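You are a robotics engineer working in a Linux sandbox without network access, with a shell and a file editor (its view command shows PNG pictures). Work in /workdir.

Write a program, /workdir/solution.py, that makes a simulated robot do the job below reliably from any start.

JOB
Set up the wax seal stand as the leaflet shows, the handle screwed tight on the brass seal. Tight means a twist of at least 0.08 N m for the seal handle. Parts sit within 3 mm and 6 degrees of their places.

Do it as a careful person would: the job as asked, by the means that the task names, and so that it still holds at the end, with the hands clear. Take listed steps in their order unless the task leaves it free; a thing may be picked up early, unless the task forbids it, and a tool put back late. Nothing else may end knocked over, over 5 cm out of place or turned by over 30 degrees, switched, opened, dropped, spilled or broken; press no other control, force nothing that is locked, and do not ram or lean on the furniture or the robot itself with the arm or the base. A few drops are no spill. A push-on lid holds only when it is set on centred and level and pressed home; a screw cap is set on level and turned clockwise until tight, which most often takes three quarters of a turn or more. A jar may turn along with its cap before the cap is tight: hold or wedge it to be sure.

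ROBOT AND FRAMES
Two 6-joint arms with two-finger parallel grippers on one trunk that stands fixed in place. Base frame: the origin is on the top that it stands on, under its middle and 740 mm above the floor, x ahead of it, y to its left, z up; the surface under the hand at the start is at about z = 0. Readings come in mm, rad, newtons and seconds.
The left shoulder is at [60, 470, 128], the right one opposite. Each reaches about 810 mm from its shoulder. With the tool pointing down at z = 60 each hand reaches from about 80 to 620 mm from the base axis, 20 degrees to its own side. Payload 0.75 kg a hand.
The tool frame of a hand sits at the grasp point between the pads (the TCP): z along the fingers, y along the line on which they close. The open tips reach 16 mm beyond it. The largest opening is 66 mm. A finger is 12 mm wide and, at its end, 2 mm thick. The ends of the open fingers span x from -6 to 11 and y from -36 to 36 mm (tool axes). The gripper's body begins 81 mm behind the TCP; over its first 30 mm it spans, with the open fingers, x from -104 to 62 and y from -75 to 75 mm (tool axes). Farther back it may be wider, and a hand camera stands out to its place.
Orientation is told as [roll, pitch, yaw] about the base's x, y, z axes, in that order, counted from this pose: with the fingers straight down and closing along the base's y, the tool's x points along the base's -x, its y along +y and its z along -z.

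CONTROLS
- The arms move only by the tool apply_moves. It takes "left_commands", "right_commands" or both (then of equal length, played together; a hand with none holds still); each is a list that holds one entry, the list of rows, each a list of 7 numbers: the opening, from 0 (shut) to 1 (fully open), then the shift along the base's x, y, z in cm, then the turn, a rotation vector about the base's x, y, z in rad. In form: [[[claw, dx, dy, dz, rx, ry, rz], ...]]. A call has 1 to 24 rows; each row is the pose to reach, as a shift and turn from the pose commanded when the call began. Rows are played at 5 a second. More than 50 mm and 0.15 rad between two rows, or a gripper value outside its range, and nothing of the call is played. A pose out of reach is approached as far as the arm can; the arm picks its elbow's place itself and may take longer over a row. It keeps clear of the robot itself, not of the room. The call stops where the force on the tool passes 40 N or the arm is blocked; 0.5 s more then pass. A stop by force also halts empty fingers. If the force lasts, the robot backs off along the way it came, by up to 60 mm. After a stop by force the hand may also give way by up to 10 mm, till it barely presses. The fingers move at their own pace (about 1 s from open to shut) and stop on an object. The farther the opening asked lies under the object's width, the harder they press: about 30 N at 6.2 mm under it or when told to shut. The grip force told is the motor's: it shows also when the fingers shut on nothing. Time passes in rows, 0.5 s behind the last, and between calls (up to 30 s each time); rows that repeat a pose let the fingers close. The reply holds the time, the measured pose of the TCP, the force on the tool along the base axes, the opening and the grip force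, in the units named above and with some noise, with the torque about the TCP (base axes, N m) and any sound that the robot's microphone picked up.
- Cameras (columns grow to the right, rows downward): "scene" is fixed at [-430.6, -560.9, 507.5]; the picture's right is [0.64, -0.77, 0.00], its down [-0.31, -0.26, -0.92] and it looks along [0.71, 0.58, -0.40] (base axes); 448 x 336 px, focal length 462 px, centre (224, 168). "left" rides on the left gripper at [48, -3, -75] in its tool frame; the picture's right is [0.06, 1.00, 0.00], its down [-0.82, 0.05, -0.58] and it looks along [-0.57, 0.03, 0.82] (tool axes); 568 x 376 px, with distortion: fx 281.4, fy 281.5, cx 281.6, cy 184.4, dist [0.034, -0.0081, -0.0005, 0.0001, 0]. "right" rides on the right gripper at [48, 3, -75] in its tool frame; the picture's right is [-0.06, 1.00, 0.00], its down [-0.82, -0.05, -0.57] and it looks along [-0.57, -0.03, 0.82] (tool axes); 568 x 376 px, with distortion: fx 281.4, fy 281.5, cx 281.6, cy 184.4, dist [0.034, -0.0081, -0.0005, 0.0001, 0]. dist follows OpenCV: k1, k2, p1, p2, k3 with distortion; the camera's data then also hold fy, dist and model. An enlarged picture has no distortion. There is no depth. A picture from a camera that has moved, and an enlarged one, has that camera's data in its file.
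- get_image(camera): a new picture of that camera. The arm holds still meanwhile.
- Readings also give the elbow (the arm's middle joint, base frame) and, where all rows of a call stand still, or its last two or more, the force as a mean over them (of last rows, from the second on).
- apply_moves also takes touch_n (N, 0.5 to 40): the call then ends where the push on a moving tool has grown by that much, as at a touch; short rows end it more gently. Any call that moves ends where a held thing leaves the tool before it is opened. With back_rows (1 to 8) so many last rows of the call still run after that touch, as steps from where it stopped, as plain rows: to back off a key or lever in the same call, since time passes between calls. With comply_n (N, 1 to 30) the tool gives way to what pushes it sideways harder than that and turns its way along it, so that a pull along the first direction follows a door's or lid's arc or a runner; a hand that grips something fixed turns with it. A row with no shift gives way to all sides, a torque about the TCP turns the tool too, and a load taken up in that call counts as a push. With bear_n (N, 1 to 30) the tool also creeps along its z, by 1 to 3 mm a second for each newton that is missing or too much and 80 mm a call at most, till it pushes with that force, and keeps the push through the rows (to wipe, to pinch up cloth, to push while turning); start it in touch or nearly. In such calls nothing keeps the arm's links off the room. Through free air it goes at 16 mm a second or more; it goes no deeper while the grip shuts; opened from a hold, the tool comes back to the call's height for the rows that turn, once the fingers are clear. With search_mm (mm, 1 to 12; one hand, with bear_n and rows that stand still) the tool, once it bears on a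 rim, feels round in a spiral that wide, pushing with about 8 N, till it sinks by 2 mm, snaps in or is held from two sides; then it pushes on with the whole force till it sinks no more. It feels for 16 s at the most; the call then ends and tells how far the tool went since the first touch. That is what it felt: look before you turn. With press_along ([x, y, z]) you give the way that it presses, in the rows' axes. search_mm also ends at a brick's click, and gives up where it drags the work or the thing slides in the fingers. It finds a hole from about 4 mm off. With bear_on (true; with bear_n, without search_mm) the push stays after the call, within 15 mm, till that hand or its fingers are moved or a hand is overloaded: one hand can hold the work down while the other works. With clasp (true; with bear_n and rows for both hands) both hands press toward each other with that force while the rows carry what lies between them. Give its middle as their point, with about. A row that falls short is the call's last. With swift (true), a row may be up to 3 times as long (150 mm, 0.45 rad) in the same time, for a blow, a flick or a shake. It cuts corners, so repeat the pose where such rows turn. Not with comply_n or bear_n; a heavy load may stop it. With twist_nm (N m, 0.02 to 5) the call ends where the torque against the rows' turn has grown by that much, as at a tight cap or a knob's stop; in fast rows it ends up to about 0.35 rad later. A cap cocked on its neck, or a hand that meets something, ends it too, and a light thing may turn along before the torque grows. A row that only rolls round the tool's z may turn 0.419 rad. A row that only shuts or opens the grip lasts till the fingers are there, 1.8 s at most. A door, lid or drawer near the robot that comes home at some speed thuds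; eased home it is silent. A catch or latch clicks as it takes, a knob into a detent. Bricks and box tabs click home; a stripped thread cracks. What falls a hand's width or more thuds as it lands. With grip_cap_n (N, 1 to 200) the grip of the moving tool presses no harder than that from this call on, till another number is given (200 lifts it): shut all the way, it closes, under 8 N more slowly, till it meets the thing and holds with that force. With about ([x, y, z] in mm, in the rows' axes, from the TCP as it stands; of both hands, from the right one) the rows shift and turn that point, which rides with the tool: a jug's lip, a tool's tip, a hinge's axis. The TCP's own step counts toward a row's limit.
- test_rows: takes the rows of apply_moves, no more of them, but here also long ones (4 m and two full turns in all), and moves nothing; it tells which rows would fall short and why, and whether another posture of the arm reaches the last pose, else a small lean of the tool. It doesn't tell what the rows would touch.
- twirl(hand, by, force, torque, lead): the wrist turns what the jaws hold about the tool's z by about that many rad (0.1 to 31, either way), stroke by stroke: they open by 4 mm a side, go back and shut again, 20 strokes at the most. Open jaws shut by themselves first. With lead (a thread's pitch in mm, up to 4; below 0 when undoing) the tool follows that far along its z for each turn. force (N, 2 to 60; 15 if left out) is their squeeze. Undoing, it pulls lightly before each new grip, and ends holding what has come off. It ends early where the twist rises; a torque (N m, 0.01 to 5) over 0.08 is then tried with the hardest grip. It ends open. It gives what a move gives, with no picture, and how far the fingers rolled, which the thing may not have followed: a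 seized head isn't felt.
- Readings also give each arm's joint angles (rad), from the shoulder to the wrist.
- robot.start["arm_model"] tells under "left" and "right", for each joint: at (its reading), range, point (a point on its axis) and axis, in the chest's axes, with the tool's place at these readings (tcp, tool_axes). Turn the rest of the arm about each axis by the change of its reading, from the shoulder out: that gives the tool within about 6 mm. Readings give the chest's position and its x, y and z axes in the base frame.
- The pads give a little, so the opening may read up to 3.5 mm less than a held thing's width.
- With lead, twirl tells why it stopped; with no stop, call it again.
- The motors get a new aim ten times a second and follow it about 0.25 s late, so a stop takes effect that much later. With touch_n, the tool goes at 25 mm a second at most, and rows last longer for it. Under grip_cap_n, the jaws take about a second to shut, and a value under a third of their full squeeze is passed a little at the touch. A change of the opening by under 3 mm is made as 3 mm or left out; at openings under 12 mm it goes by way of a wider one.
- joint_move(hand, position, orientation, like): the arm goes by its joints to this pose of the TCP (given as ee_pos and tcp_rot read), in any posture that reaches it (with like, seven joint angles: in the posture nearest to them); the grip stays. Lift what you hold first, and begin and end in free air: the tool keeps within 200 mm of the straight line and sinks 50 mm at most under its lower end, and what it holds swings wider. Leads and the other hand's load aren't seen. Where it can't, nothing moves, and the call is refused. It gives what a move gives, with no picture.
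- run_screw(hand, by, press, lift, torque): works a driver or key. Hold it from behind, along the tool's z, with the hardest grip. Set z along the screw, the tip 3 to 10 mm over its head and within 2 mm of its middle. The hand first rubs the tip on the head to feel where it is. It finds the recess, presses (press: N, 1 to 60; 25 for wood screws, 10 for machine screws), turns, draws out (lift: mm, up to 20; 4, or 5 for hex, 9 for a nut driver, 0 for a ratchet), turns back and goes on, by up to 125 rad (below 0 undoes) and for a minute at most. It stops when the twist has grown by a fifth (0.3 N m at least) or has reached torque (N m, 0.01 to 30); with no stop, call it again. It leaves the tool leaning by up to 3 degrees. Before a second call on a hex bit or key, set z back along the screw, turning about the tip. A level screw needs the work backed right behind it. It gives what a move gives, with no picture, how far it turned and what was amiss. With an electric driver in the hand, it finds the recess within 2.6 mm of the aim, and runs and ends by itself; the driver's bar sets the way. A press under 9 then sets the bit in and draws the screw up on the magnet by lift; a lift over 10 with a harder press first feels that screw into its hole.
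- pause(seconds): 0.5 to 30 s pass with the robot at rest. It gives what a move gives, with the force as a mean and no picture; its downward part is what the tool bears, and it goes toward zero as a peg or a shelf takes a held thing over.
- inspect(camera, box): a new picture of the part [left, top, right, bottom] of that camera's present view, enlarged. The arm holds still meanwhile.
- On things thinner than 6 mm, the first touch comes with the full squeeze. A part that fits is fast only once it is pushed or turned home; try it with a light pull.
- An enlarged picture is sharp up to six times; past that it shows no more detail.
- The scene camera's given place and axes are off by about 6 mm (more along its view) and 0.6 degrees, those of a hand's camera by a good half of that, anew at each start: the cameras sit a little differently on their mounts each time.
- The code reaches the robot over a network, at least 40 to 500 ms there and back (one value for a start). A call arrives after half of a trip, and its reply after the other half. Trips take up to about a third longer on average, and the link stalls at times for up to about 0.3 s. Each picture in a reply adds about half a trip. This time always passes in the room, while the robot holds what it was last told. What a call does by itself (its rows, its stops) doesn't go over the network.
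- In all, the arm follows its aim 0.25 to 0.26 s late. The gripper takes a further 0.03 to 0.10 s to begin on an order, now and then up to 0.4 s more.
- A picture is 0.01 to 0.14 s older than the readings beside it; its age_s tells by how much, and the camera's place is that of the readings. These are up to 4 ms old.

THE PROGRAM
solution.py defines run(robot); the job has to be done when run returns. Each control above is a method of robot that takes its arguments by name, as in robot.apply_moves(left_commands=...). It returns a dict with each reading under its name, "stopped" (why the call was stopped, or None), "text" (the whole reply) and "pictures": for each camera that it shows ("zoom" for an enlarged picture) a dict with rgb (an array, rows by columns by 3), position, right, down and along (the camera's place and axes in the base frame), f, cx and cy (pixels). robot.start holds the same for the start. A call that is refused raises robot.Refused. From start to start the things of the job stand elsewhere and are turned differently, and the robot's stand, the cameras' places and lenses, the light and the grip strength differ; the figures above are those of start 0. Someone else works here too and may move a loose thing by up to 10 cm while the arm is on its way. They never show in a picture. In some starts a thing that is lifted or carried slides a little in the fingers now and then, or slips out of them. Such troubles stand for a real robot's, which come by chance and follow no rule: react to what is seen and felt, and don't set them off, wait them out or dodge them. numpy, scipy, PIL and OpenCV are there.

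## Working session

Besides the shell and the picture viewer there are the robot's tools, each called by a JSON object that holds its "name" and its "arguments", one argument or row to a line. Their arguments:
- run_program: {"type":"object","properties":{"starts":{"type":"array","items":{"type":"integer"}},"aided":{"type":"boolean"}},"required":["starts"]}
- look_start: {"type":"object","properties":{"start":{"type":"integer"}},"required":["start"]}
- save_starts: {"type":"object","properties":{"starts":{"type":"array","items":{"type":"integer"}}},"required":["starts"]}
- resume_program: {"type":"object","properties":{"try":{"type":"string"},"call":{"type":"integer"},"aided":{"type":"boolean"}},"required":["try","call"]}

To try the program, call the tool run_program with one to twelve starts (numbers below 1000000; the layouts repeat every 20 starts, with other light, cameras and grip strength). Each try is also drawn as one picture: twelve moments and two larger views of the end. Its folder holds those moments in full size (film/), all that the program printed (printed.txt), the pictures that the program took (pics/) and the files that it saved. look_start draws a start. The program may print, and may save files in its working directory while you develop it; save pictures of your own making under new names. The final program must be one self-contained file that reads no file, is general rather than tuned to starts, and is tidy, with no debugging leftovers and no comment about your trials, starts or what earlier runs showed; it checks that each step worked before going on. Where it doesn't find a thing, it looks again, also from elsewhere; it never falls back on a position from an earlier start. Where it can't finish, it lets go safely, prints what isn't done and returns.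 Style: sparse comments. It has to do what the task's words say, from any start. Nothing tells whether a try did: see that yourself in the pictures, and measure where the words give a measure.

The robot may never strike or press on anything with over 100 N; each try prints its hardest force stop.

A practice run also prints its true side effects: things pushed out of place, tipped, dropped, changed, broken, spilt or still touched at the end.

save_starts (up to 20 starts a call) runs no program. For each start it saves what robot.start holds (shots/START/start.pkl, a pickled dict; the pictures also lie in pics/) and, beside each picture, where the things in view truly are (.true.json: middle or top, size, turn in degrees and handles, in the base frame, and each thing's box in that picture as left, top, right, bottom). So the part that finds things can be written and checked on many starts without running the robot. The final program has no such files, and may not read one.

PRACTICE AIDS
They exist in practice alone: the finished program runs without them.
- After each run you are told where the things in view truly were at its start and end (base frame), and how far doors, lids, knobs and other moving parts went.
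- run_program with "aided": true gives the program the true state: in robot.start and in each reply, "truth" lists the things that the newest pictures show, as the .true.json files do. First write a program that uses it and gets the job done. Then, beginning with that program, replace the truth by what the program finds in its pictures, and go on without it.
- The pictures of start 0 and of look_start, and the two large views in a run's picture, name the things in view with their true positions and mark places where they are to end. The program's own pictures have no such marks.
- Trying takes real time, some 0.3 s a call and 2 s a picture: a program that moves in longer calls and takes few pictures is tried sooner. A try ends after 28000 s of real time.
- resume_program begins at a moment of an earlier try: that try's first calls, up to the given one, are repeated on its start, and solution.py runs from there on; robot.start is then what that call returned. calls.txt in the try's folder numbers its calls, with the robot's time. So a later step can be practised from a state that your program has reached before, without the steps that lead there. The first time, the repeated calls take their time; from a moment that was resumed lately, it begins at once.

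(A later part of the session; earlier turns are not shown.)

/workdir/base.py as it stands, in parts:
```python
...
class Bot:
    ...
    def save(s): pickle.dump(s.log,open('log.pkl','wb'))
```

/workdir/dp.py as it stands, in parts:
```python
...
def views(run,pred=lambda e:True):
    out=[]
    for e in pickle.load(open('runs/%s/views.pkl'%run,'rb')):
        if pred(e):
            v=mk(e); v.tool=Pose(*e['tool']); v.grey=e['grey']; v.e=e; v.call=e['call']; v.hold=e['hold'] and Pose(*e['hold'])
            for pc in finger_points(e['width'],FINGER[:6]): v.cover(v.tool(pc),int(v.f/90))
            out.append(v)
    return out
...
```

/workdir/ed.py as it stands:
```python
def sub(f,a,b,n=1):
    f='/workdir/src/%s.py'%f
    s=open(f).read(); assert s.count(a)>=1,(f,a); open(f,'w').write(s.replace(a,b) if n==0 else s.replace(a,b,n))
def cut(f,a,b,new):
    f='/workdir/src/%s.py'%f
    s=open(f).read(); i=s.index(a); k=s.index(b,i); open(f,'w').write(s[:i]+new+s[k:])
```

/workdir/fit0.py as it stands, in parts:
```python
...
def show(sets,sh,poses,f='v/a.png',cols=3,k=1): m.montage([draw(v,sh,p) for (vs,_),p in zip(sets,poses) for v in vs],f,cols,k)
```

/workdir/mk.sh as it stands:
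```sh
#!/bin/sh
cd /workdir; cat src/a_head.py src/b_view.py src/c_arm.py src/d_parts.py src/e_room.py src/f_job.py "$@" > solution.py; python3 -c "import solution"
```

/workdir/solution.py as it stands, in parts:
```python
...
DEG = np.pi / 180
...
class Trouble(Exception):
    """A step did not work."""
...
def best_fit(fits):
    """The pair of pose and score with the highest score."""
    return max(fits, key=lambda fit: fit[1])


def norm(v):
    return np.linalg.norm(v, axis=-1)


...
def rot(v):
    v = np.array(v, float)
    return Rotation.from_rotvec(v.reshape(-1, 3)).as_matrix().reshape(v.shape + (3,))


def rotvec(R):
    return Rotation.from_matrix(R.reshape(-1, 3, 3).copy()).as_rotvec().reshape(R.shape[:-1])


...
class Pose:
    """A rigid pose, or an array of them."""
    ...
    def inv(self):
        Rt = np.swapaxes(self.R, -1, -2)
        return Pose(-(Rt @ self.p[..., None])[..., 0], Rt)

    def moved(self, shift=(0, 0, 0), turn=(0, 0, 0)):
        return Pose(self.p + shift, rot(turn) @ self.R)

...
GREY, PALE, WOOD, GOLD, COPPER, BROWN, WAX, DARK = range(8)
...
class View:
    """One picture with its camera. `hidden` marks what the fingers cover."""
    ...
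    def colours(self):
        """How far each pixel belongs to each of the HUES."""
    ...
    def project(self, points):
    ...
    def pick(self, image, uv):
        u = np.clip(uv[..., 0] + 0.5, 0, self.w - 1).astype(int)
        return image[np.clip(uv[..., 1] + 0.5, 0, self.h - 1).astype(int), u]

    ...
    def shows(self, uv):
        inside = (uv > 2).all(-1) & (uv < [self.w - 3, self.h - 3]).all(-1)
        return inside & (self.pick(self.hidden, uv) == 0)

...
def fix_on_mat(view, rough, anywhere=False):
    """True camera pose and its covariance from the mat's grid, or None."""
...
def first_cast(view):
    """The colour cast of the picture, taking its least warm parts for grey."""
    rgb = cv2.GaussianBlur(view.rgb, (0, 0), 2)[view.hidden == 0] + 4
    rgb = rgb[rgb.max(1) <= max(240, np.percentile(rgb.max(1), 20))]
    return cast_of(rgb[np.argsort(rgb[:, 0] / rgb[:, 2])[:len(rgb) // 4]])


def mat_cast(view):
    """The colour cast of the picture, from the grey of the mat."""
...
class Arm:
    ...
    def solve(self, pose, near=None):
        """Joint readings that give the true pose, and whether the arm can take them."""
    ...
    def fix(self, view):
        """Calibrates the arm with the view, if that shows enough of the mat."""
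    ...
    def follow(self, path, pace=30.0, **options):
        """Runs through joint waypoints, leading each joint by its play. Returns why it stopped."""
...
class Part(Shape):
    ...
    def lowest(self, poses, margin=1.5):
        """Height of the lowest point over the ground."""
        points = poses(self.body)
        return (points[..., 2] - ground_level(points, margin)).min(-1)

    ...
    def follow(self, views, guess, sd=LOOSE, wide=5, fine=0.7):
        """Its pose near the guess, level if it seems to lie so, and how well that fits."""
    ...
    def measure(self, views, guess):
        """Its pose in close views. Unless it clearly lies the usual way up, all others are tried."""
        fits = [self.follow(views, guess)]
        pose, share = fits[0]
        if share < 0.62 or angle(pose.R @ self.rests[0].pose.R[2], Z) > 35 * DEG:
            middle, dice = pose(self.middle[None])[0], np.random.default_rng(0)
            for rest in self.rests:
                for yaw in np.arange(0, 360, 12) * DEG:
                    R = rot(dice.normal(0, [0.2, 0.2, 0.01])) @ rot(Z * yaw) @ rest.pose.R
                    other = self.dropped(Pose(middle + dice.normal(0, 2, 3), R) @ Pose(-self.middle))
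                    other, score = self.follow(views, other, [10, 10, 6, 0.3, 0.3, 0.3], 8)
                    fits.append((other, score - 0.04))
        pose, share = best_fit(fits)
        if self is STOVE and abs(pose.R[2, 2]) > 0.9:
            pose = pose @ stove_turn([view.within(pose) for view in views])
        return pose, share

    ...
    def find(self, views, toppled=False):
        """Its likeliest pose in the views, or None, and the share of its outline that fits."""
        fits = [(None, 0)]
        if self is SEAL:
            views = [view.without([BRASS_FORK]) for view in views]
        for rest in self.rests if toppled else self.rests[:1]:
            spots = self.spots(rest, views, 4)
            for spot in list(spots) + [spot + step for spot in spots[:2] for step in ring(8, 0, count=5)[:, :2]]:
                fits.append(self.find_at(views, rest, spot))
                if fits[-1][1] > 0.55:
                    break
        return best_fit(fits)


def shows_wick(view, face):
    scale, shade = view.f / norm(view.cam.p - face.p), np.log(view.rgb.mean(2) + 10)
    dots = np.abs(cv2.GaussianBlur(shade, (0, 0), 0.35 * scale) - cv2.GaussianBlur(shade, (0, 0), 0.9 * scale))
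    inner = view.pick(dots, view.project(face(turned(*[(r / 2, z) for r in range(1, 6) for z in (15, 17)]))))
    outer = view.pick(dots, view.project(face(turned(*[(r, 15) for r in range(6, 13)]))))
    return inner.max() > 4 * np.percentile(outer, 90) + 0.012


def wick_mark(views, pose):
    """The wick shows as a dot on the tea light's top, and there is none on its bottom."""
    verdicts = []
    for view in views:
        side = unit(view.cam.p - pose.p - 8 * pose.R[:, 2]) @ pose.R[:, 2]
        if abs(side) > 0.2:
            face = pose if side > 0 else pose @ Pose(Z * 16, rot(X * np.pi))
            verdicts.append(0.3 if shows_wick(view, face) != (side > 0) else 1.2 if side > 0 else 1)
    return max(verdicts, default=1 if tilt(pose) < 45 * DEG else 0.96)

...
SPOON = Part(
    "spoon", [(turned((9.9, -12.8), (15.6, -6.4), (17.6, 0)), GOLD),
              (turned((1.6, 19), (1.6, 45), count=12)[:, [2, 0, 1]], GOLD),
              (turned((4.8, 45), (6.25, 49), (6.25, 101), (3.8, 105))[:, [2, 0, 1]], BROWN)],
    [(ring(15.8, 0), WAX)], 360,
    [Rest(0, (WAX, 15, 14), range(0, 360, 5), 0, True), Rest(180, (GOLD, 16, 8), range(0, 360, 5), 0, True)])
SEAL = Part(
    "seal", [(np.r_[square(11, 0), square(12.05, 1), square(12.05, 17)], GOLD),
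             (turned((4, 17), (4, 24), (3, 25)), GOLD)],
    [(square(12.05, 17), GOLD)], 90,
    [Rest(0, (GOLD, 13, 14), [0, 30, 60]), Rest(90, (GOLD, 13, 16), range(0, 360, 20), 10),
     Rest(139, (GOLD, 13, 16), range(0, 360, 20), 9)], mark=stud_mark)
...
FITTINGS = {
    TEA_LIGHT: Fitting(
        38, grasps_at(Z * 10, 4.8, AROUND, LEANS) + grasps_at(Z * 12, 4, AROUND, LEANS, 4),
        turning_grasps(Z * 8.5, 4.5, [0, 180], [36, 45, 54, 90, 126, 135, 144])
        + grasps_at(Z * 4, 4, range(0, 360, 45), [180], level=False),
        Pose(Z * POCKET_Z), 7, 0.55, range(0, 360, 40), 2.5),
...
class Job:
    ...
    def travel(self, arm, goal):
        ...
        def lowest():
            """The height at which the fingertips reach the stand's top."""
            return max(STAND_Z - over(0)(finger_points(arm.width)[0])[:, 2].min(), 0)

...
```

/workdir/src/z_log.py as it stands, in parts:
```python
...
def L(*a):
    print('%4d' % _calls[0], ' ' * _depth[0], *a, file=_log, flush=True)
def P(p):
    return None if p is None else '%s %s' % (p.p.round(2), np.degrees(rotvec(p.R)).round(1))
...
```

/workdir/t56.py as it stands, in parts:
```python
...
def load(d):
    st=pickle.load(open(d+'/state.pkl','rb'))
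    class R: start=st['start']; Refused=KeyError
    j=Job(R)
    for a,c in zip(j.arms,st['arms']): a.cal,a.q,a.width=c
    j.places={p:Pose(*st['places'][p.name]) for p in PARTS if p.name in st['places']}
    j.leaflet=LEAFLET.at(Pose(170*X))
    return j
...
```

{"name": "run_program", "arguments": {
  "starts": [529,530,531,532,533,534,535,536,537,538,539,540]
}}

```text
start 529: the program ran to its end; ended at 690 s after 482 calls; force stops 0; side effects: none; picture: runs/069_start529/film.png
truly, at the start (base frame, mm): tea light middle [290.0, 191.0, 15.0], turned 78.0 degrees; wax stove middle [331.0, -54.0, 35.0], turned -1.0 degrees; melting spoon middle [170.0, 168.0, 15.0], turned -77.0 degrees; brass seal middle [192.0, -243.0, 21.0], turned 115.0 degrees; seal handle middle [264.0, -268.0, 20.0], turned 0.0 degrees; wax seal stand leaflet middle [499.0, 14.0, 133.0], turned -85.0 degrees; marble stand middle [195.0, -25.0, 47.0], turned -90.0 degrees; wax seal board middle [215.0, -25.0, 10.0], turned -90.0 degrees; jute twine middle [530.0, -455.0, 37.0], turned 90.0 degrees
truly, at the end (base frame, mm): tea light middle [195.0, -26.0, 30.0], turned 39.0 degrees; wax stove middle [195.0, -26.0, 50.0], turned 0.0 degrees; melting spoon middle [195.0, 18.0, 80.0], turned -90.0 degrees; brass seal middle [195.0, -94.0, 36.0], turned 179.0 degrees; seal handle middle [195.0, -94.0, 75.0], turned -39.0 degrees; jute twine middle [530.0, -455.0, 37.0], turned 90.0 degrees
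Done.

start 530: the program ran to its end; ended at 720 s after 447 calls; force stops 0; side effects: none; picture: runs/069_start530/film.png
truly, at the start (base frame, mm): tea light middle [233.0, 233.0, 15.0], turned -117.0 degrees; wax stove middle [299.0, -62.0, 35.0], turned 71.0 degrees; melting spoon middle [77.0, 245.0, 12.0], turned 38.0 degrees; brass seal middle [271.0, -232.0, 21.0], turned -155.0 degrees; seal handle middle [96.0, -65.0, 18.0], turned 66.0 degrees; wax seal stand leaflet middle [469.0, 151.0, 133.0], turned -93.0 degrees; marble stand middle [195.0, 25.0, 47.0], turned -90.0 degrees; wax seal board middle [215.0, 25.0, 10.0], turned -90.0 degrees; jute twine middle [530.0, -405.0, 37.0], turned 90.0 degrees
truly, at the end (base frame, mm): tea light middle [195.0, 25.0, 30.0], turned -147.0 degrees; wax stove middle [195.0, 24.0, 50.0], turned 90.0 degrees; melting spoon middle [196.0, 68.0, 80.0], turned -90.0 degrees; brass seal middle [195.0, -43.0, 36.0], turned 179.0 degrees; seal handle middle [195.0, -43.0, 75.0], turned 132.0 degrees; jute twine middle [530.0, -405.0, 37.0], turned 90.0 degrees; wax seal stand leaflet middle [469.0, 151.0, 133.0], turned -93.0 degrees; marble stand middle [195.0, 24.0, 47.0], turned -90.0 degrees; wax seal board middle [215.0, 25.0, 10.0], turned -90.0 degrees
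Done.

start 531: the program ran to its end; ended at 1995 s after 671 calls; force stops 0; side effects: none; picture: runs/069_start531/film.png
truly, at the start (base frame, mm): tea light middle [369.0, -92.0, 15.0], turned -30.0 degrees; wax stove middle [341.0, -221.0, 35.0], turned -157.0 degrees; melting spoon middle [357.0, 219.0, 11.0], turned 5.0 degrees; brass seal middle [162.0, 113.0, 21.0], turned -104.0 degrees; seal handle middle [238.0, -200.0, 20.0], turned -27.0 degrees; marble stand middle [245.0, -25.0, 47.0], turned -90.0 degrees; wax seal board middle [265.0, -25.0, 10.0], turned -90.0 degrees; wax seal stand leaflet middle [545.0, -77.0, 133.0], turned -91.0 degrees
truly, at the end (base frame, mm): tea light middle [245.0, -25.0, 30.0], turned -34.0 degrees; wax stove middle [245.0, -25.0, 50.0], turned -90.0 degrees; melting spoon middle [245.0, 18.0, 80.0], turned -89.0 degrees; brass seal middle [162.0, 113.0, 21.0], turned -104.0 degrees; seal handle middle [237.0, -202.0, 20.0], turned -87.0 degrees; jute twine middle [580.0, -455.0, 37.0], turned 90.0 degrees; envelope pack middle [570.0, 465.0, 10.0], turned -83.0 degrees; wax seal stand leaflet middle [545.0, -77.0, 133.0], turned -91.0 degrees; marble stand middle [245.0, -25.0, 47.0], turned -90.0 degrees; wax seal board middle [265.0, -25.0, 10.0], turned -90.0 degrees
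Stopped: no way was found to take the spoon.
Not done: the spoon is not in its place; the seal is not in its place; the handle is not in its place; the handle is not screwed tight.

start 532: the program ran to its end; ended at 775 s after 433 calls; force stops 0; side effects: none; picture: runs/069_start532/film.png
truly, at the start (base frame, mm): tea light middle [345.0, 136.0, 15.0], turned 127.0 degrees; wax stove middle [336.0, -160.0, 35.0], turned 177.0 degrees; melting spoon middle [194.0, 218.0, 13.0], turned -85.0 degrees; brass seal middle [170.0, -23.0, 21.0], turned 79.0 degrees; seal handle middle [161.0, -227.0, 20.0], turned -109.0 degrees; marble stand middle [245.0, -25.0, 47.0], turned -90.0 degrees; wax seal board middle [265.0, -25.0, 10.0], turned -90.0 degrees; wax seal stand leaflet middle [525.0, -35.0, 133.0], turned -85.0 degrees
truly, at the end (base frame, mm): tea light middle [244.0, -25.0, 30.0], turned 91.0 degrees; wax stove middle [245.0, -25.0, 50.0], turned 179.0 degrees; melting spoon middle [245.0, 18.0, 80.0], turned -89.0 degrees; brass seal middle [245.0, -93.0, 36.0], turned -2.0 degrees; seal handle middle [245.0, -93.0, 75.0], turned 113.0 degrees; jute twine middle [580.0, -455.0, 37.0], turned 90.0 degrees; marble stand middle [245.0, -25.0, 47.0], turned -90.0 degrees; wax seal board middle [265.0, -25.0, 10.0], turned -90.0 degrees; wax seal stand leaflet middle [525.0, -35.0, 133.0], turned -85.0 degrees
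Done.

start 533: the program ran to its end; ended at 858 s after 565 calls; force stops 0; side effects: none; picture: runs/069_start533/film.png
truly, at the start (base frame, mm): tea light middle [402.0, 180.0, 15.0], turned -72.0 degrees; wax stove middle [304.0, -147.0, 35.0], turned 41.0 degrees; melting spoon middle [242.0, 246.0, 15.0], turned 87.0 degrees; brass seal middle [254.0, -250.0, 16.0], turned 74.0 degrees; seal handle middle [193.0, -151.0, 16.0], turned -126.0 degrees; marble stand middle [295.0, 25.0, 47.0], turned -90.0 degrees; wax seal board middle [315.0, 25.0, 10.0], turned -90.0 degrees; wax seal stand leaflet middle [604.0, -34.0, 133.0], turned -90.0 degrees; jute twine middle [630.0, -405.0, 37.0], turned 90.0 degrees
truly, at the end (base frame, mm): tea light middle [294.0, 25.0, 30.0], turned -107.0 degrees; wax stove middle [295.0, 24.0, 50.0], turned 90.0 degrees; melting spoon middle [295.0, 68.0, 80.0], turned -90.0 degrees; brass seal middle [295.0, -43.0, 36.0], turned 88.0 degrees; seal handle middle [295.0, -43.0, 75.0], turned 136.0 degrees; jute twine middle [630.0, -405.0, 37.0], turned 90.0 degrees; marble stand middle [295.0, 25.0, 47.0], turned -90.0 degrees; wax seal board middle [315.0, 25.0, 10.0], turned -90.0 degrees
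Done.

start 534: the program ran to its end; ended at 704 s after 467 calls; force stops 0; side effects: none; picture: runs/069_start534/film.png
truly, at the start (base frame, mm): tea light middle [298.0, 97.0, 15.0], turned 177.0 degrees; wax stove middle [298.0, -86.0, 35.0], turned -18.0 degrees; melting spoon middle [91.0, 231.0, 11.0], turned -125.0 degrees; seal handle middle [28.0, -265.0, 12.0], turned -123.0 degrees; wax seal stand leaflet middle [479.0, 112.0, 133.0], turned -90.0 degrees; marble stand middle [195.0, 25.0, 47.0], turned -90.0 degrees; wax seal board middle [215.0, 25.0, 10.0], turned -90.0 degrees; jute twine middle [530.0, -405.0, 37.0], turned 90.0 degrees
truly, at the end (base frame, mm): tea light middle [195.0, 25.0, 30.0], turned 179.0 degrees; wax stove middle [195.0, 25.0, 50.0], turned -1.0 degrees; melting spoon middle [195.0, 68.0, 80.0], turned -90.0 degrees; brass seal middle [195.0, -43.0, 36.0], turned 88.0 degrees; seal handle middle [195.0, -43.0, 75.0], turned 75.0 degrees; jute twine middle [530.0, -405.0, 37.0], turned 90.0 degrees; envelope pack middle [520.0, 515.0, 10.0], turned -83.0 degrees; wax seal stand leaflet middle [479.0, 112.0, 133.0], turned -90.0 degrees; marble stand middle [195.0, 25.0, 47.0], turned -90.0 degrees
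Done.

start 535: the program ran to its end; ended at 709 s after 468 calls; force stops 0; side effects: none; picture: runs/069_start535/film.png
truly, at the start (base frame, mm): tea light middle [297.0, -58.0, 15.0], turned -164.0 degrees; wax stove middle [314.0, 100.0, 35.0], turned 67.0 degrees; melting spoon middle [159.0, 222.0, 15.0], turned -18.0 degrees; brass seal middle [214.0, -249.0, 16.0], turned -68.0 degrees; seal handle middle [131.0, -179.0, 20.0], turned 111.0 degrees; wax seal stand leaflet middle [514.0, 16.0, 133.0], turned -90.0 degrees; marble stand middle [195.0, 25.0, 47.0], turned -90.0 degrees; wax seal board middle [215.0, 25.0, 10.0], turned -90.0 degrees; jute twine middle [530.0, -405.0, 37.0], turned 90.0 degrees
truly, at the end (base frame, mm): tea light middle [195.0, 25.0, 30.0], turned -136.0 degrees; wax stove middle [195.0, 26.0, 50.0], turned 90.0 degrees; melting spoon middle [195.0, 69.0, 80.0], turned -91.0 degrees; brass seal middle [195.0, -43.0, 36.0], turned 88.0 degrees; seal handle middle [195.0, -43.0, 75.0], turned 153.0 degrees; jute twine middle [530.0, -405.0, 37.0], turned 90.0 degrees; marble stand middle [195.0, 25.0, 47.0], turned -90.0 degrees
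Done.

start 536: the program ran to its end; ended at 748 s after 471 calls; force stops 0; side effects: none; picture: runs/069_start536/film.png
truly, at the start (base frame, mm): tea light middle [345.0, 88.0, 15.0], turned -19.0 degrees; wax stove middle [262.0, -151.0, 35.0], turned 156.0 degrees; melting spoon middle [246.0, 306.0, 12.0], turned -85.0 degrees; seal handle middle [342.0, -214.0, 19.0], turned -96.0 degrees; marble stand middle [245.0, 25.0, 47.0], turned -90.0 degrees; wax seal board middle [265.0, 25.0, 10.0], turned -90.0 degrees; wax seal stand leaflet middle [535.0, -5.0, 133.0], turned -94.0 degrees; jute twine middle [580.0, -405.0, 37.0], turned 90.0 degrees
truly, at the end (base frame, mm): tea light middle [245.0, 25.0, 30.0], turned -18.0 degrees; wax stove middle [245.0, 25.0, 50.0], turned -180.0 degrees; melting spoon middle [245.0, 69.0, 80.0], turned -90.0 degrees; brass seal middle [245.0, -43.0, 36.0], turned -2.0 degrees; seal handle middle [245.0, -43.0, 75.0], turned -32.0 degrees; jute twine middle [580.0, -405.0, 37.0], turned 90.0 degrees; envelope pack middle [570.0, 515.0, 10.0], turned -83.0 degrees; marble stand middle [245.0, 25.0, 47.0], turned -90.0 degrees; wax seal board middle [265.0, 25.0, 10.0], turned -90.0 degrees
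Done.

start 537: the program ran to its end; ended at 902 s after 500 calls; force stops 0; side effects: none; picture: runs/069_start537/film.png
truly, at the start (base frame, mm): tea light middle [338.0, 5.0, 14.0], turned 94.0 degrees; wax stove middle [294.0, -75.0, 35.0], turned -167.0 degrees; melting spoon middle [86.0, 197.0, 12.0], turned -17.0 degrees; brass seal middle [175.0, -152.0, 21.0], turned -17.0 degrees; seal handle middle [124.0, -187.0, 20.0], turned -61.0 degrees; wax seal stand leaflet middle [492.0, -61.0, 133.0], turned -89.0 degrees; marble stand middle [195.0, -25.0, 47.0], turned -90.0 degrees; wax seal board middle [215.0, -25.0, 10.0], turned -90.0 degrees; jute twine middle [530.0, -455.0, 37.0], turned 90.0 degrees
truly, at the end (base frame, mm): tea light middle [195.0, -25.0, 30.0], turned 102.0 degrees; wax stove middle [195.0, -25.0, 50.0], turned 180.0 degrees; melting spoon middle [194.0, 19.0, 80.0], turned -90.0 degrees; brass seal middle [195.0, -93.0, 36.0], turned -2.0 degrees; seal handle middle [195.0, -93.0, 75.0], turned 168.0 degrees; jute twine middle [530.0, -455.0, 37.0], turned 90.0 degrees; wax seal stand leaflet middle [492.0, -61.0, 133.0], turned -89.0 degrees; marble stand middle [195.0, -25.0, 47.0], turned -90.0 degrees
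Done.

start 538: the program ran to its end; ended at 607 s after 411 calls; force stops 0; side effects: none; picture: runs/069_start538/film.png
truly, at the start (base frame, mm): tea light middle [422.0, 127.0, 15.0], turned -105.0 degrees; wax stove middle [417.0, -291.0, 35.0], turned -27.0 degrees; melting spoon middle [256.0, 81.0, 15.0], turned -179.0 degrees; brass seal middle [291.0, -245.0, 21.0], turned 4.0 degrees; seal handle middle [287.0, -413.0, 12.0], turned -138.0 degrees; marble stand middle [295.0, -75.0, 47.0], turned -90.0 degrees; wax seal board middle [315.0, -75.0, 10.0], turned -90.0 degrees; wax seal stand leaflet middle [575.0, -127.0, 133.0], turned -91.0 degrees
truly, at the end (base frame, mm): tea light middle [295.0, -75.0, 30.0], turned -144.0 degrees; wax stove middle [295.0, -75.0, 50.0], turned 0.0 degrees; melting spoon middle [295.0, -31.0, 80.0], turned -90.0 degrees; brass seal middle [295.0, -143.0, 36.0], turned -2.0 degrees; seal handle middle [295.0, -143.0, 75.0], turned -139.0 degrees; jute twine middle [630.0, -505.0, 37.0], turned 90.0 degrees; envelope pack middle [620.0, 415.0, 10.0], turned -83.0 degrees; marble stand middle [295.0, -75.0, 47.0], turned -90.0 degrees; wax seal stand leaflet middle [575.0, -127.0, 133.0], turned -91.0 degrees; wax seal board middle [315.0, -75.0, 10.0], turned -90.0 degrees
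Done.

start 539: the program ran to its end; ended at 935 s after 531 calls; force stops 0; side effects: none; picture: runs/069_start539/film.png
truly, at the start (base frame, mm): tea light middle [374.0, 1.0, 15.0], turned 173.0 degrees; wax stove middle [272.0, -212.0, 35.0], turned -146.0 degrees; melting spoon middle [215.0, 223.0, 15.0], turned 165.0 degrees; brass seal middle [147.0, -163.0, 21.0], turned 148.0 degrees; seal handle middle [366.0, -271.0, 20.0], turned -166.0 degrees; marble stand middle [245.0, -25.0, 47.0], turned -90.0 degrees; wax seal board middle [265.0, -25.0, 10.0], turned -90.0 degrees; wax seal stand leaflet middle [553.0, -113.0, 133.0], turned -91.0 degrees
truly, at the end (base frame, mm): tea light middle [245.0, -26.0, 30.0], turned 175.0 degrees; wax stove middle [245.0, -26.0, 50.0], turned -90.0 degrees; melting spoon middle [245.0, 18.0, 80.0], turned -90.0 degrees; brass seal middle [245.0, -93.0, 36.0], turned 178.0 degrees; seal handle middle [245.0, -93.0, 75.0], turned 145.0 degrees; jute twine middle [580.0, -455.0, 37.0], turned 90.0 degrees; envelope pack middle [570.0, 465.0, 10.0], turned -83.0 degrees; wax seal stand leaflet middle [553.0, -113.0, 133.0], turned -91.0 degrees; marble stand middle [245.0, -25.0, 47.0], turned -90.0 degrees; wax seal board middle [265.0, -25.0, 10.0], turned -90.0 degrees
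Done.

start 540: the program ran to its end; ended at 1012 s after 550 calls; force stops 0; side effects: none; picture: runs/069_start540/film.png
truly, at the start (base frame, mm): tea light middle [281.0, -31.0, 15.0], turned 124.0 degrees; wax stove middle [317.0, -195.0, 35.0], turned -108.0 degrees; melting spoon middle [261.0, 191.0, 11.0], turned 158.0 degrees; brass seal middle [103.0, -192.0, 21.0], turned 160.0 degrees; seal handle middle [158.0, -219.0, 20.0], turned 135.0 degrees; marble stand middle [195.0, -75.0, 47.0], turned -90.0 degrees; wax seal board middle [215.0, -75.0, 10.0], turned -90.0 degrees; wax seal stand leaflet middle [481.0, -130.0, 133.0], turned -92.0 degrees; jute twine middle [530.0, -505.0, 37.0], turned 90.0 degrees
truly, at the end (base frame, mm): tea light middle [196.0, -75.0, 30.0], turned 120.0 degrees; wax stove middle [195.0, -75.0, 50.0], turned -91.0 degrees; melting spoon middle [195.0, -31.0, 80.0], turned -90.0 degrees; brass seal middle [195.0, -143.0, 36.0], turned 88.0 degrees; seal handle middle [195.0, -143.0, 75.0], turned 173.0 degrees; jute twine middle [530.0, -505.0, 37.0], turned 90.0 degrees; wax seal stand leaflet middle [481.0, -130.0, 133.0], turned -92.0 degrees; marble stand middle [195.0, -75.0, 47.0], turned -90.0 degrees; wax seal board middle [215.0, -75.0, 10.0], turned -90.0 degrees
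Done.
```

```bash
cd /workdir; cat mo.py seq.py | head -70; python3 seq.py runs/069_* | cut -c1-400; ls runs/069_start531/pics | grep png | tr '\n' ' ' | cut -c1-3000
```

```text
"""python3 mo.py run:from:count ... : one row of enlarged pictures for each, counted from picture number `from` of the non-start pictures"""
import sys,glob,os,cv2,numpy as np
from PIL import Image
rows=[]
for a in sys.argv[1:]:
    d,i,n=a.split(':'); d=glob.glob('runs/06*_start'+d)[-1]
    fs=[f for f in sorted(glob.glob(d+'/pics/*.png')) if not os.path.basename(f).startswith('000')]
    ev=[]
    for k,f in enumerate(fs):
        if 'zoom' in f and 'zoom' not in fs[k-1]: ev[-1]=f
        else: ev.append(f)
    ims=[]
    for f in ev[int(i):int(i)+int(n)]:
        im=np.array(Image.open(f).convert('RGB').resize((180,130))); cv2.putText(im,d.split('start')[1]+' '+os.path.basename(f)[:5],(2,12),0,.42,(0,255,0),1); ims.append(im)
    rows.append(np.hstack(ims))
w=max(r.shape[1] for r in rows)
Image.fromarray(np.vstack([np.pad(r,((0,2),(0,w-r.shape[1]),(0,0))) for r in rows])).save('m.png')
"""python3 seq.py dirs : one letter a picture; l/r near view, L/R high view (survey or search), z enlarged"""
import sys,glob,json,os
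for d in sys.argv[1:]:
    s=''; high=[]
    for f in sorted(glob.glob(d+'/pics/*.json')):
        n=os.path.basename(f)
        if n.startswith('000'): continue
        j=json.load(open(f)); c=n[4]
        if c!='z' and j['position'][2]>232: c=c.upper(); high.append(int(n[:3]))
        s+=c
    s=s.replace('lz','a').replace('rz','b')
    print(d[10:],s,[h for h in high if h>45])
tart529 LRLLLLRRRRazaaaaaaarbbbbbblaaaaaaarbbbbbbbrbbbrbrbbbbbbbbbbbbbbbbbab []
tart530 LRLLLLRRRRazlaaaaaaarbbbbbblaaaaaarbbbbbbrbbbrbbbrbbbbbbbbbbbbbbbbbab []
tart531 LRLLLLRRRRrbbbbbbbrbbbbbbbbblaaaRzRzLzRLzRzLzRzLzRLRLRzLRLRLRLaLzRLzRzLzRLzlaRzRzRzLzLzlaRzRzRzLzLzrbRzRRzLzLzlaRzRzRzLzlaRzRzRzLzLzRzRLzRLzRLLzRRRRLLLzLaLRLRLRLzlaRzRzLzlaRzRzLzlaRzRzLzlaRzRzLzlaRzRzLzlaRzRzLzlaRzRzLz [219, 223, 229, 235, 239, 245, 249, 254, 259, 263, 267, 270, 273, 278, 283, 287, 291, 295, 299, 302, 305, 312, 316, 320, 325, 331, 337, 342, 356, 360, 364, 370, 374, 388, 39
tart532 LRLLLLRRRRlaaaaaarbbbbbblaaaaaarbbbbbbrbbbrbbbbbbbbbbbbbbbbbab []
tart533 LRLLLLRRRRlaaaaaaaaarbbbbbblaaaaaarbbbbbbbbbbbbbbrbbbrbbbbbbbbbbbbbbbbbbab []
tart534 LRLLLLRRRRlaaaaaarbbbbbblaaaaaarbrbbbbbbrbbbabrbbbrbbbbbbbbbbbbbbbbbab []
tart535 LRLLLLRRRRrbbbbbbbalaaaaaalaaaaaarbbbbbbbrbbbrbbbbbbbbbbbbbbbbbbbbab []
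tart536 LRLLLLRRRRlaaaaaabrbbbbbbalaaaaaaarbbbbbbbrbbbrbbbbbbbbbbbbbbbbbab []
tart537 LRLLLLRRRRrbbbrbbbbbbbbrbbbbbbblaaaaaarbRzrbbbbbbrbbbrbbbbbbbbbbbbbbbbbbab [254]
tart538 LRLLLLRRRRaaaaaaarbbbbbblaaaaaarbbbbbbrbbbrbbbbbbbbbbbbbbbbbab []
tart539 LRLLLLRRRRrbbbbbbbrbbbbbbbbblaaaaaarbbbbbbbbbbrbbbrbbbrbbbbbbbbbbbbbbbbbab []
tart540 LRLLLLRRRRrbbbbbbbbbbbbbrbrbbbbbbblaaaaaarbbbbbbrbbbrbrbbbbbbbbbbbbbbbbbbbbab []
000_left.png 000_right.png 000_scene.png 004_left.png 008_right.png 012_left.png 016_left.png 020_left.png 022_left.png 026_right.png 030_right.png 032_right.png 035_right.png 039_right.png 045_right.png 046_zoom.png 059_right.png 060_zoom.png 064_right.png 065_zoom.png 069_right.png 070_zoom.png 077_right.png 078_zoom.png 084_right.png 085_zoom.png 090_right.png 091_zoom.png 097_right.png 101_right.png 102_zoom.png 111_right.png 112_zoom.png 116_right.png 117_zoom.png 120_right.png 121_zoom.png 127_right.png 128_zoom.png 145_right.png 146_zoom.png 165_right.png 166_zoom.png 178_right.png 179_zoom.png 184_right.png 185_zoom.png 190_left.png 194_left.png 195_zoom.png 204_left.png 205_zoom.png 214_left.png 215_zoom.png 219_right.png 220_zoom.png 223_right.png 224_zoom.png 229_left.png 230_zoom.png 235_right.png 239_left.png 240_zoom.png 245_right.png 246_zoom.png 249_left.png 250_zoom.png 254_right.png 255_zoom.png 259_left.png 260_zoom.png 263_right.png 267_left.png 270_right.png 273_left.png 278_right.png 279_zoom.png 283_left.png 287_right.png 291_left.png 295_right.png 299_left.png 302_right.png 305_left.png 307_left.png 308_zoom.png 312_left.png 313_zoom.png 316_right.png 320_left.png 321_zoom.png 325_right.png 326_zoom.png 331_left.png 332_zoom.png 337_right.png 342_left.png 343_zoom.png 347_left.png 350_left.png 351_zoom.png 356_right.png 357_zoom.png 360_right.png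 361_zoom.png 364_right.png 365_zoom.png 370_left.png 371_zoom.png 374_left.png 375_zoom.png 378_left.png 381_left.png 382_zoom.png 388_right.png 389_zoom.png 391_right.png 392_zoom.png 395_right.png 396_zoom.png 401_left.png 402_zoom.png 404_left.png 405_zoom.png 408_right.png 411_right.png 412_zoom.png 415_right.png 416_zoom.png 419_right.png 422_right.png 423_zoom.png 428_left.png 429_zoom.png 432_left.png 433_zoom.png 436_left.png 439_left.png 440_zoom.png 447_right.png 448_zoom.png 450_right.png 451_zoom.png 453_right.png 454_zoom.png 459_left.png 460_zoom.png 463_left.png 466_left.png 467_zoom.png 473_right.png 474_zoom.png 478_right.png 479_zoom.png 482_right.png 483_zoom.png 487_left.png 488_zoom.png 491_left.png 492_zoom.png 498_right.png 499_zoom.png 501_right.png 504_left.png 505_zoom.png 509_right.png 513_left.png 514_zoom.png 518_right.png 523_left.png 526_left.png 527_zoom.png 530_right.png 532_right.png 535_right.png 537_right.png 540_left.png 542_left.png 544_left.png 545_zoom.png 548_left.png 550_left.png 551_zoom.png 553_left.png 558_right.png 562_left.png 567_right.png 572_left.png 577_right.png 581_left.png 582_zoom.png 584_left.png 587_left.png 588_zoom.png 594_right.png 595_zoom.png 598_right.png 599_zoom.png 603_left.png 604_zoom.png 606_left.png 609_left.png 610_zoom.png 616_right.png 617_zoom.png 619_right.png 620_zoom.png 625_left.png 626_zoom.png 628_left.png 631_left.png 632_zoom.png 638_right.png 639_zoom.png 641_right.png 642_zoom.png 647_left.png 648_zoom.png 650_left.png 653_left.png 654_zoom.png 660_right.png 661_zoom.png 663_right.png 664_zoom.png 
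```

```bash
cd /workdir; python3 - <<'E'
import cv2,numpy as np,glob
from PIL import Image
ims=[]
for n in '194 204 205 214 215 219 220 223 224 229 230 235 239 240 246 250 307 308 350 351'.split():
    f=glob.glob('runs/069_start531/pics/%s_*.png'%n)[0]
    im=np.array(Image.open(f).convert('RGB').resize((340,226))); cv2.putText(im,f.split('/')[-1][:-4],(2,12),0,.45,(0,255,0),1); ims.append(im)
Image.fromarray(np.vstack([np.hstack(ims[i:i+4]) for i in range(0,20,4)])).save('m.png')
E
sed -n 200,222p runs/069_start531/calls.txt | tr '\n' '|'
```

```text
200 360.1 s get_image|201 372.0 s apply_moves|202 376.4 s apply_moves|203 376.5 s get_image|204 383.8 s inspect|205 392.5 s apply_moves|206 393.6 s apply_moves|207 396.3 s apply_moves|208 396.6 s get_image|209 402.7 s inspect|210 408.1 s apply_moves|211 411.1 s apply_moves|212 411.3 s get_image|213 419.1 s inspect|214 425.6 s apply_moves|215 429.1 s apply_moves|216 429.3 s get_image|217 437.6 s inspect|218 445.2 s apply_moves|219 448.2 s apply_moves|220 448.4 s get_image|221 456.0 s inspect|222 462.3 s apply_moves|
```

View /workdir/m.png

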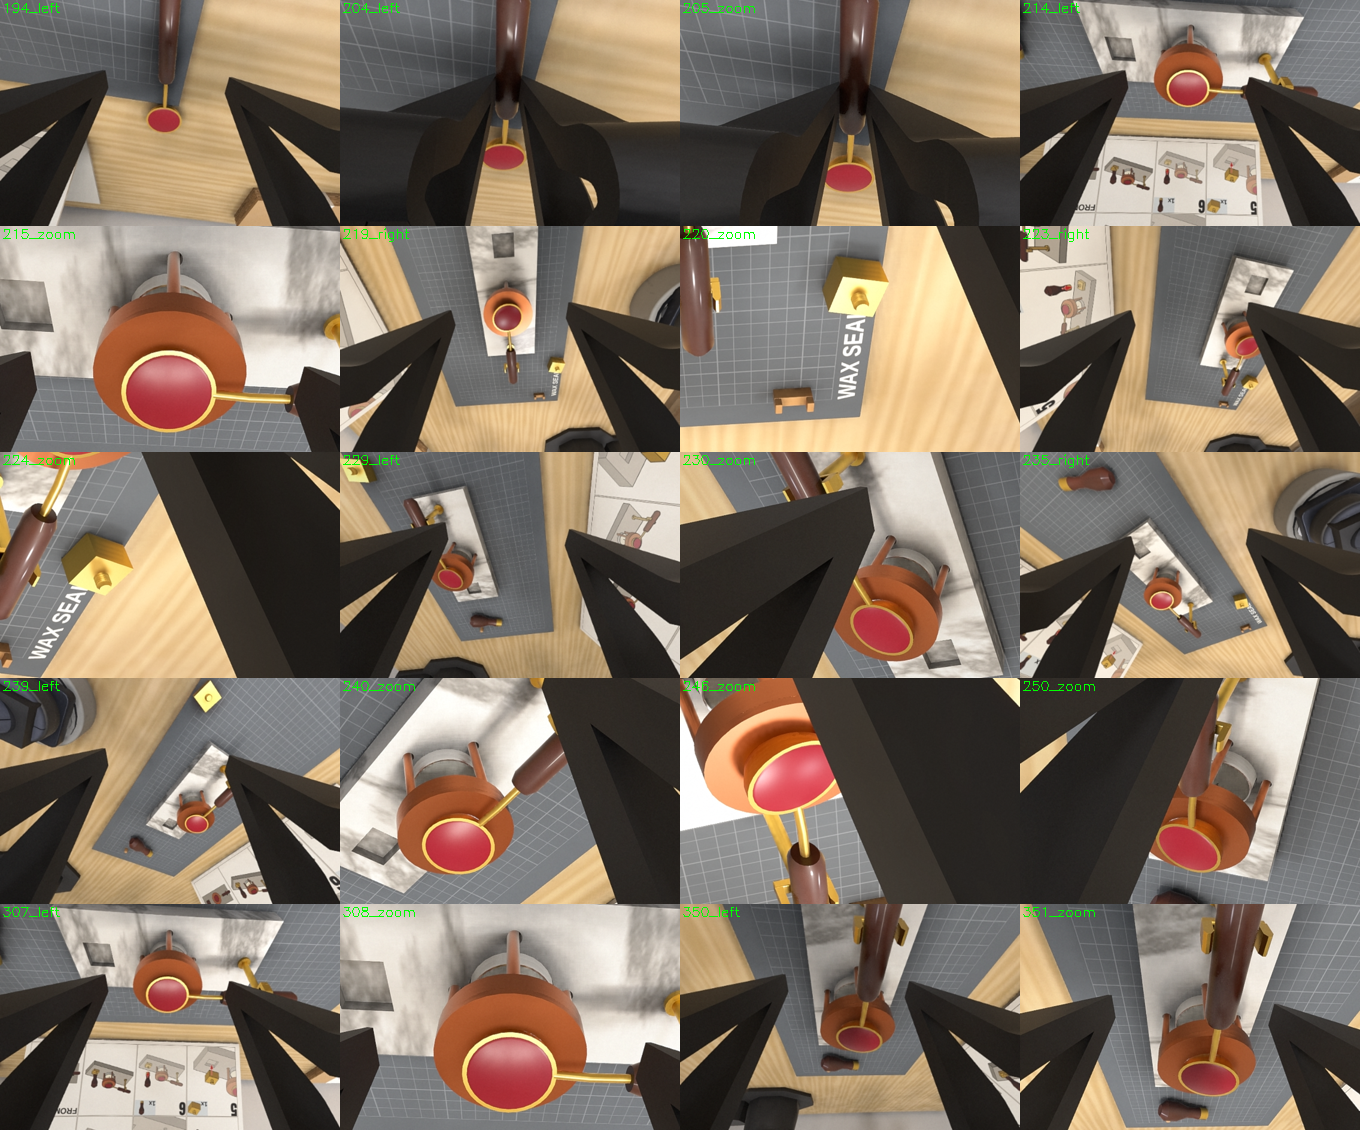

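```bash
cd /workdir; python3 - <<'E'
from ed import *
sub('d_parts','''                if fits[-1][1] > 0.55:
                    break
        return best_fit(fits)
''','''                if fits[-1][1] > 0.55:
                    break
        if self is SPOON and toppled:
            fits += [self.follow(views, guess, [10, 10, 10, 0.3, 0.3, 0.3], 8, 1) for guess in propped_spoons(views[0])]
        return best_fit(fits)


def propped_spoons(view):
    """Poses in which the spoon could lie on the stove or lean on it or the fork, by its wax and its grip."""
    angles = np.mgrid[0:360:4, -50:51:10].reshape(2, -1).T * DEG
    axes, cells = rot(angles[:, :1] * Z) @ rot(angles[:, 1:] * Y), np.mgrid[-100:101:2, -130:191:2].reshape(2, -1).T
    for height in range(24, 95, 10):
        points = np.c_[cells, np.full(len(cells), height)]
        uv, blur = view.project(points), 8 * view.f / norm(view.cam.p - height * Z)
        wax = view.pick(cv2.GaussianBlur(view.colours[..., WAX], (0, 0), blur), uv) * view.shows(uv)
        if wax.max() > 0.25:
            poses = Pose(np.tile(points[wax.argmax()], (len(axes), 1)), axes)
            uv = view.project(poses(np.outer(np.arange(30, 120, 5), X)))
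            grip = (view.pick(view.colours[..., BROWN], uv) * view.shows(uv)) @ np.repeat([-1, 1, -1], [3, 12, 3])
            grip[SPOON.lowest(poses) < -4] = -np.inf
            yield from (poses[k] for k in np.argsort(-grip)[:5])
''')
E
./mk.sh; awk 'length>120' solution.py; cat > t65.py <<'E'
from t18 import *
import json,time
from PIL import Image
for n in sys.argv[1:]:
    f=glob.glob('runs/069_start531/pics/%s_*.png'%n)[0]
    pic=json.load(open(f[:-4]+'.json')); pic['rgb']=np.array(Image.open(f).convert('RGB'))
    v=View(pic); v.cam=v.cam.moved([-245,25,0]); v.hidden[:]=(cv2.dilate((cv2.blur(v.rgb.max(2),(5,5))<50).astype('u1'),np.ones((7,7))))
    v.grey=first_cast(v); fix=fix_on_mat(v,True,True)
    if not fix: print(n,'nofix'); continue
    v.cam=fix[0]; v.grey=mat_cast(v); t=time.time()
    fits=[SPOON.follow([v],g,[10,10,10,.3,.3,.3],8,1) for g in propped_spoons(v)]
    t=time.time()-t
    if not fits: print(n,'none'); continue
    p,s=best_fit(fits); q,s2=SPOON.follow([v],FITTINGS[SPOON].goals[0])
    print(n,p.p,rotvec(p.R)/DEG,'%.2f'%s,'%.1fs'%t,'| from goal',q.p,'%.2f'%s2,flush=True)
E
python3 t65.py 214 219 223 229 235 239 245 249 254 259 263 267 270 307 350
```

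```text
214 [ 0.46 -0.68 83.28] [-7.87 -8.68 90.81] 0.65 2.2s | from goal [ 0.28 -0.66 83.5 ] 0.67
219 [ 0.08  0.35 81.19] [-8.16 -8.51 90.47] 0.70 2.1s | from goal [ 0.1   0.44 81.02] 0.69
223 [-2.27  3.   78.63] [-10.35 -11.65  89.66] 0.63 2.0s | from goal [-0.58  0.69 81.78] 0.60
229 [ 0.3  -0.53 83.51] [-10.04 -11.14  89.45] 0.68 1.9s | from goal [ 0.31 -0.5  83.52] 0.69
235 [-0.43 -1.33 84.36] [-6.86 -6.03 90.06] 0.65 2.0s | from goal [ 1.31  0.32 82.04] 0.64
239 [ 3.45 -3.14 79.91] [-8.96 -5.71 89.15] 0.70 2.0s | from goal [ 1.39 -1.26 82.42] 0.69
245 [-0.48  4.43 80.03] [-9.93 -9.81 90.08] 0.53 2.0s | from goal [-0.42  2.46 81.56] 0.47
249 [-0.35 -5.6  80.31] [ -9.72 -10.02  89.86] 0.55 1.9s | from goal [-0.18 -4.7  80.92] 0.54
254 [ 1.69  8.18 78.63] [-7.79 -8.43 90.67] 0.61 1.9s | from goal [ 1.29  4.75 80.57] 0.52
259 [ 1.73 -5.59 81.07] [-6.69 -5.01 90.26] 0.55 1.9s | from goal [ 0.8  -2.71 82.86] 0.53
263 none
267 none
270 none
307 [ 0.45 -0.58 83.27] [-8.5  -8.35 90.38] 0.69 2.0s | from goal [ 0.2  -0.59 83.5 ] 0.70
350 [ 0.5  -1.12 82.95] [-8.54 -8.42 90.36] 0.71 2.1s | from goal [ 0.44 -0.67 83.22] 0.69
```

```bash
cd /workdir; python3 - <<'E'
from ed import *
sub('d_parts','''        if self is SPOON and toppled:
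            fits += [self.follow(views, guess, [10, 10, 10, 0.3, 0.3, 0.3], 8, 1) for guess in propped_spoons(views[0])]
        return best_fit(fits)
''','''        return best_fit(fits + (propped_spoon(views) if self is SPOON and toppled else []))
''')
cut('d_parts','def propped_spoons(view):','def shows_wick','''def propped_spoon(views):
    """Fits of the spoon lying on the stove, or leaning on it or the fork, begun from where its wax and grip show."""
    view, fits, angles = views[0], [], np.mgrid[0:360:4, -50:51:10].reshape(2, -1).T * DEG
    axes, cells = rot(angles[:, :1] * Z) @ rot(angles[:, 1:] * Y), np.mgrid[-100:101:2, -130:191:2].reshape(2, -1).T
    for height in range(24, 95, 10):
        points = np.c_[cells, np.full(len(cells), height)]
        uv, blur = view.project(points), 8 * view.f / norm(view.cam.p - height * Z)
        wax = view.pick(cv2.GaussianBlur(view.colours[..., WAX], (0, 0), blur), uv) * view.shows(uv)
        if wax.max() > 0.25:
            poses = Pose(np.tile(points[wax.argmax()], (len(axes), 1)), axes)
            uv = view.project(poses(np.outer(np.arange(30, 120, 5), X)))
            grip = (view.pick(view.colours[..., BROWN], uv) * view.shows(uv)) @ np.repeat([-1, 1, -1], [3, 12, 3])
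            grip[SPOON.lowest(poses) < -4] = -np.inf
            fits += [SPOON.follow(views, poses[k], [10, 10, 10, 0.3, 0.3, 0.3], 8) for k in np.argsort(-grip)[:5]]
    return [(pose, share - 0.04) for pose, share in fits]


''')
sub('d_parts','''                    fits.append((other, score - 0.04))
''','''                    fits.append((other, score - 0.04))
            fits += propped_spoon(views) if self is SPOON else []
''')
E
cat > src/dev_fall.py <<'E'


_rng = np.random.default_rng(); _n = [0]
_seat = Job.seat
def _seat2(job, arm, goal):
    if job.held is SPOON and _n[0] < 2:
        _n[0] += 1
        k = (0.3, 1)[_n[0] - 1]
        pose = goal.moved([_rng.uniform(-22, 22) * k, _rng.uniform(-30, 30) * k, 30], Z * _rng.uniform(-30, 30) * k * DEG)
        job.travel(arm, arm.solve(pose @ job.hold.inv())[0]); arm.grip(40); L('TOPPLED', P(pose))
        raise Trouble('let fall')
    return _seat(job, arm, goal)
Job.seat = _seat2
_mv = Job.move
def _mv2(job, part):
    if part is SEAL or _calls[0] > 520: raise KeyError('enough')
    return _mv(job, part)
Job.move = _mv2
E
./mk.sh; awk 'length>120' solution.py; ./mk.sh src/z_log.py src/dev_fall.py
```

```text
(no output)
```

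{"name": "run_program", "arguments": {
  "starts": [482,484,486,531]
}}

```text
start 482: the program ran to its end; ended at 424 s after 265 calls; force stops 0; side effects: none; picture: runs/070_start482/film.png
truly, at the start (base frame, mm): tea light middle [306.0, 90.0, 15.0], turned 148.0 degrees; wax stove middle [301.0, -110.0, 35.0], turned 121.0 degrees; melting spoon middle [155.0, 246.0, 15.0], turned 25.0 degrees; brass seal middle [107.0, -220.0, 21.0], turned 28.0 degrees; seal handle middle [276.0, -206.0, 20.0], turned 94.0 degrees; wax seal stand leaflet middle [484.0, 8.0, 133.0], turned -94.0 degrees; marble stand middle [195.0, 25.0, 47.0], turned -90.0 degrees; wax seal board middle [215.0, 25.0, 10.0], turned -90.0 degrees; jute twine middle [530.0, -405.0, 37.0], turned 90.0 degrees
truly, at the end (base frame, mm): tea light middle [195.0, 25.0, 30.0], turned 149.0 degrees; wax stove middle [195.0, 25.0, 50.0], turned 90.0 degrees; melting spoon middle [195.0, 69.0, 80.0], turned -90.0 degrees; brass seal middle [107.0, -220.0, 21.0], turned 28.0 degrees; seal handle middle [278.0, -205.0, 20.0], turned 33.0 degrees; jute twine middle [530.0, -405.0, 37.0], turned 90.0 degrees; marble stand middle [195.0, 25.0, 47.0], turned -90.0 degrees; wax seal stand leaflet middle [484.0, 8.0, 133.0], turned -94.0 degrees; wax seal board middle [215.0, 25.0, 10.0], turned -90.0 degrees
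EXC KeyError('enough')
['the seal is not in its place', 'the handle is not in its place', 'the handle is not screwed tight']

start 484: the program ran to its end; ended at 469 s after 283 calls; force stops 0; side effects: none; picture: runs/070_start484/film.png
truly, at the start (base frame, mm): tea light middle [256.0, 159.0, 15.0], turned -71.0 degrees; wax stove middle [357.0, -197.0, 35.0], turned 124.0 degrees; melting spoon middle [140.0, 169.0, 12.0], turned -74.0 degrees; seal handle middle [161.0, -193.0, 19.0], turned -178.0 degrees; wax seal stand leaflet middle [524.0, 43.0, 133.0], turned -87.0 degrees; marble stand middle [245.0, -25.0, 47.0], turned -90.0 degrees; wax seal board middle [265.0, -25.0, 10.0], turned -90.0 degrees; jute twine middle [580.0, -455.0, 37.0], turned 90.0 degrees
truly, at the end (base frame, mm): tea light middle [245.0, -25.0, 30.0], turned -65.0 degrees; wax stove middle [245.0, -25.0, 50.0], turned 180.0 degrees; melting spoon middle [245.0, 19.0, 80.0], turned -90.0 degrees; seal handle middle [161.0, -193.0, 19.0], turned -178.0 degrees; jute twine middle [580.0, -455.0, 37.0], turned 90.0 degrees; wax seal stand leaflet middle [524.0, 43.0, 133.0], turned -87.0 degrees; marble stand middle [245.0, -25.0, 47.0], turned -90.0 degrees; wax seal board middle [265.0, -25.0, 10.0], turned -90.0 degrees
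EXC KeyError('enough')
['the seal is not in its place', 'the handle is not in its place', 'the handle is not screwed tight']

start 486: the program ran to its end; ended at 927 s after 441 calls; force stops 0; side effects: none; picture: runs/070_start486/film.png
truly, at the start (base frame, mm): tea light middle [344.0, 138.0, 15.0], turned 166.0 degrees; wax stove middle [367.0, 25.0, 35.0], turned -9.0 degrees; melting spoon middle [265.0, 290.0, 11.0], turned 161.0 degrees; brass seal middle [152.0, 124.0, 21.0], turned 175.0 degrees; seal handle middle [176.0, -10.0, 20.0], turned 67.0 degrees; marble stand middle [245.0, 25.0, 47.0], turned -90.0 degrees; wax seal board middle [265.0, 25.0, 10.0], turned -90.0 degrees; wax seal stand leaflet middle [521.0, -5.0, 133.0], turned -92.0 degrees; envelope pack middle [570.0, 515.0, 10.0], turned -83.0 degrees
truly, at the end (base frame, mm): tea light middle [246.0, 26.0, 30.0], turned 167.0 degrees; wax stove middle [246.0, 25.0, 50.0], turned -1.0 degrees; melting spoon middle [215.0, 56.0, 31.0], turned -171.0 degrees; brass seal middle [152.0, 124.0, 21.0], turned 175.0 degrees; seal handle middle [172.0, -8.0, 20.0], turned 142.0 degrees; jute twine middle [580.0, -405.0, 37.0], turned 90.0 degrees; marble stand middle [246.0, 25.0, 47.0], turned -91.0 degrees; wax seal board middle [265.0, 25.0, 10.0], turned -90.0 degrees
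EXC Lost('no way was found to take the spoon')
['the spoon is not in its place', 'the seal is not in its place', 'the handle is not in its place', 'the handle is not screwed tight']

start 531: the program ran to its end; ended at 417 s after 250 calls; force stops 0; side effects: none; picture: runs/070_start531/film.png
truly, at the start (base frame, mm): tea light middle [369.0, -92.0, 15.0], turned -30.0 degrees; wax stove middle [341.0, -221.0, 35.0], turned -157.0 degrees; melting spoon middle [357.0, 219.0, 11.0], turned 5.0 degrees; brass seal middle [162.0, 113.0, 21.0], turned -104.0 degrees; seal handle middle [238.0, -200.0, 20.0], turned -27.0 degrees; marble stand middle [245.0, -25.0, 47.0], turned -90.0 degrees; wax seal board middle [265.0, -25.0, 10.0], turned -90.0 degrees; wax seal stand leaflet middle [545.0, -77.0, 133.0], turned -91.0 degrees
truly, at the end (base frame, mm): tea light middle [245.0, -24.0, 30.0], turned -35.0 degrees; wax stove middle [245.0, -25.0, 50.0], turned -180.0 degrees; melting spoon middle [245.0, 18.0, 80.0], turned -90.0 degrees; brass seal middle [162.0, 113.0, 21.0], turned -104.0 degrees; seal handle middle [237.0, -202.0, 20.0], turned -88.0 degrees; jute twine middle [580.0, -455.0, 37.0], turned 90.0 degrees; envelope pack middle [570.0, 465.0, 10.0], turned -83.0 degrees; wax seal stand leaflet middle [545.0, -77.0, 133.0], turned -91.0 degrees; marble stand middle [245.0, -25.0, 47.0], turned -90.0 degrees; wax seal board middle [265.0, -25.0, 10.0], turned -90.0 degrees
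EXC KeyError('enough')
['the seal is not in its place', 'the handle is not in its place', 'the handle is not screwed tight']
```

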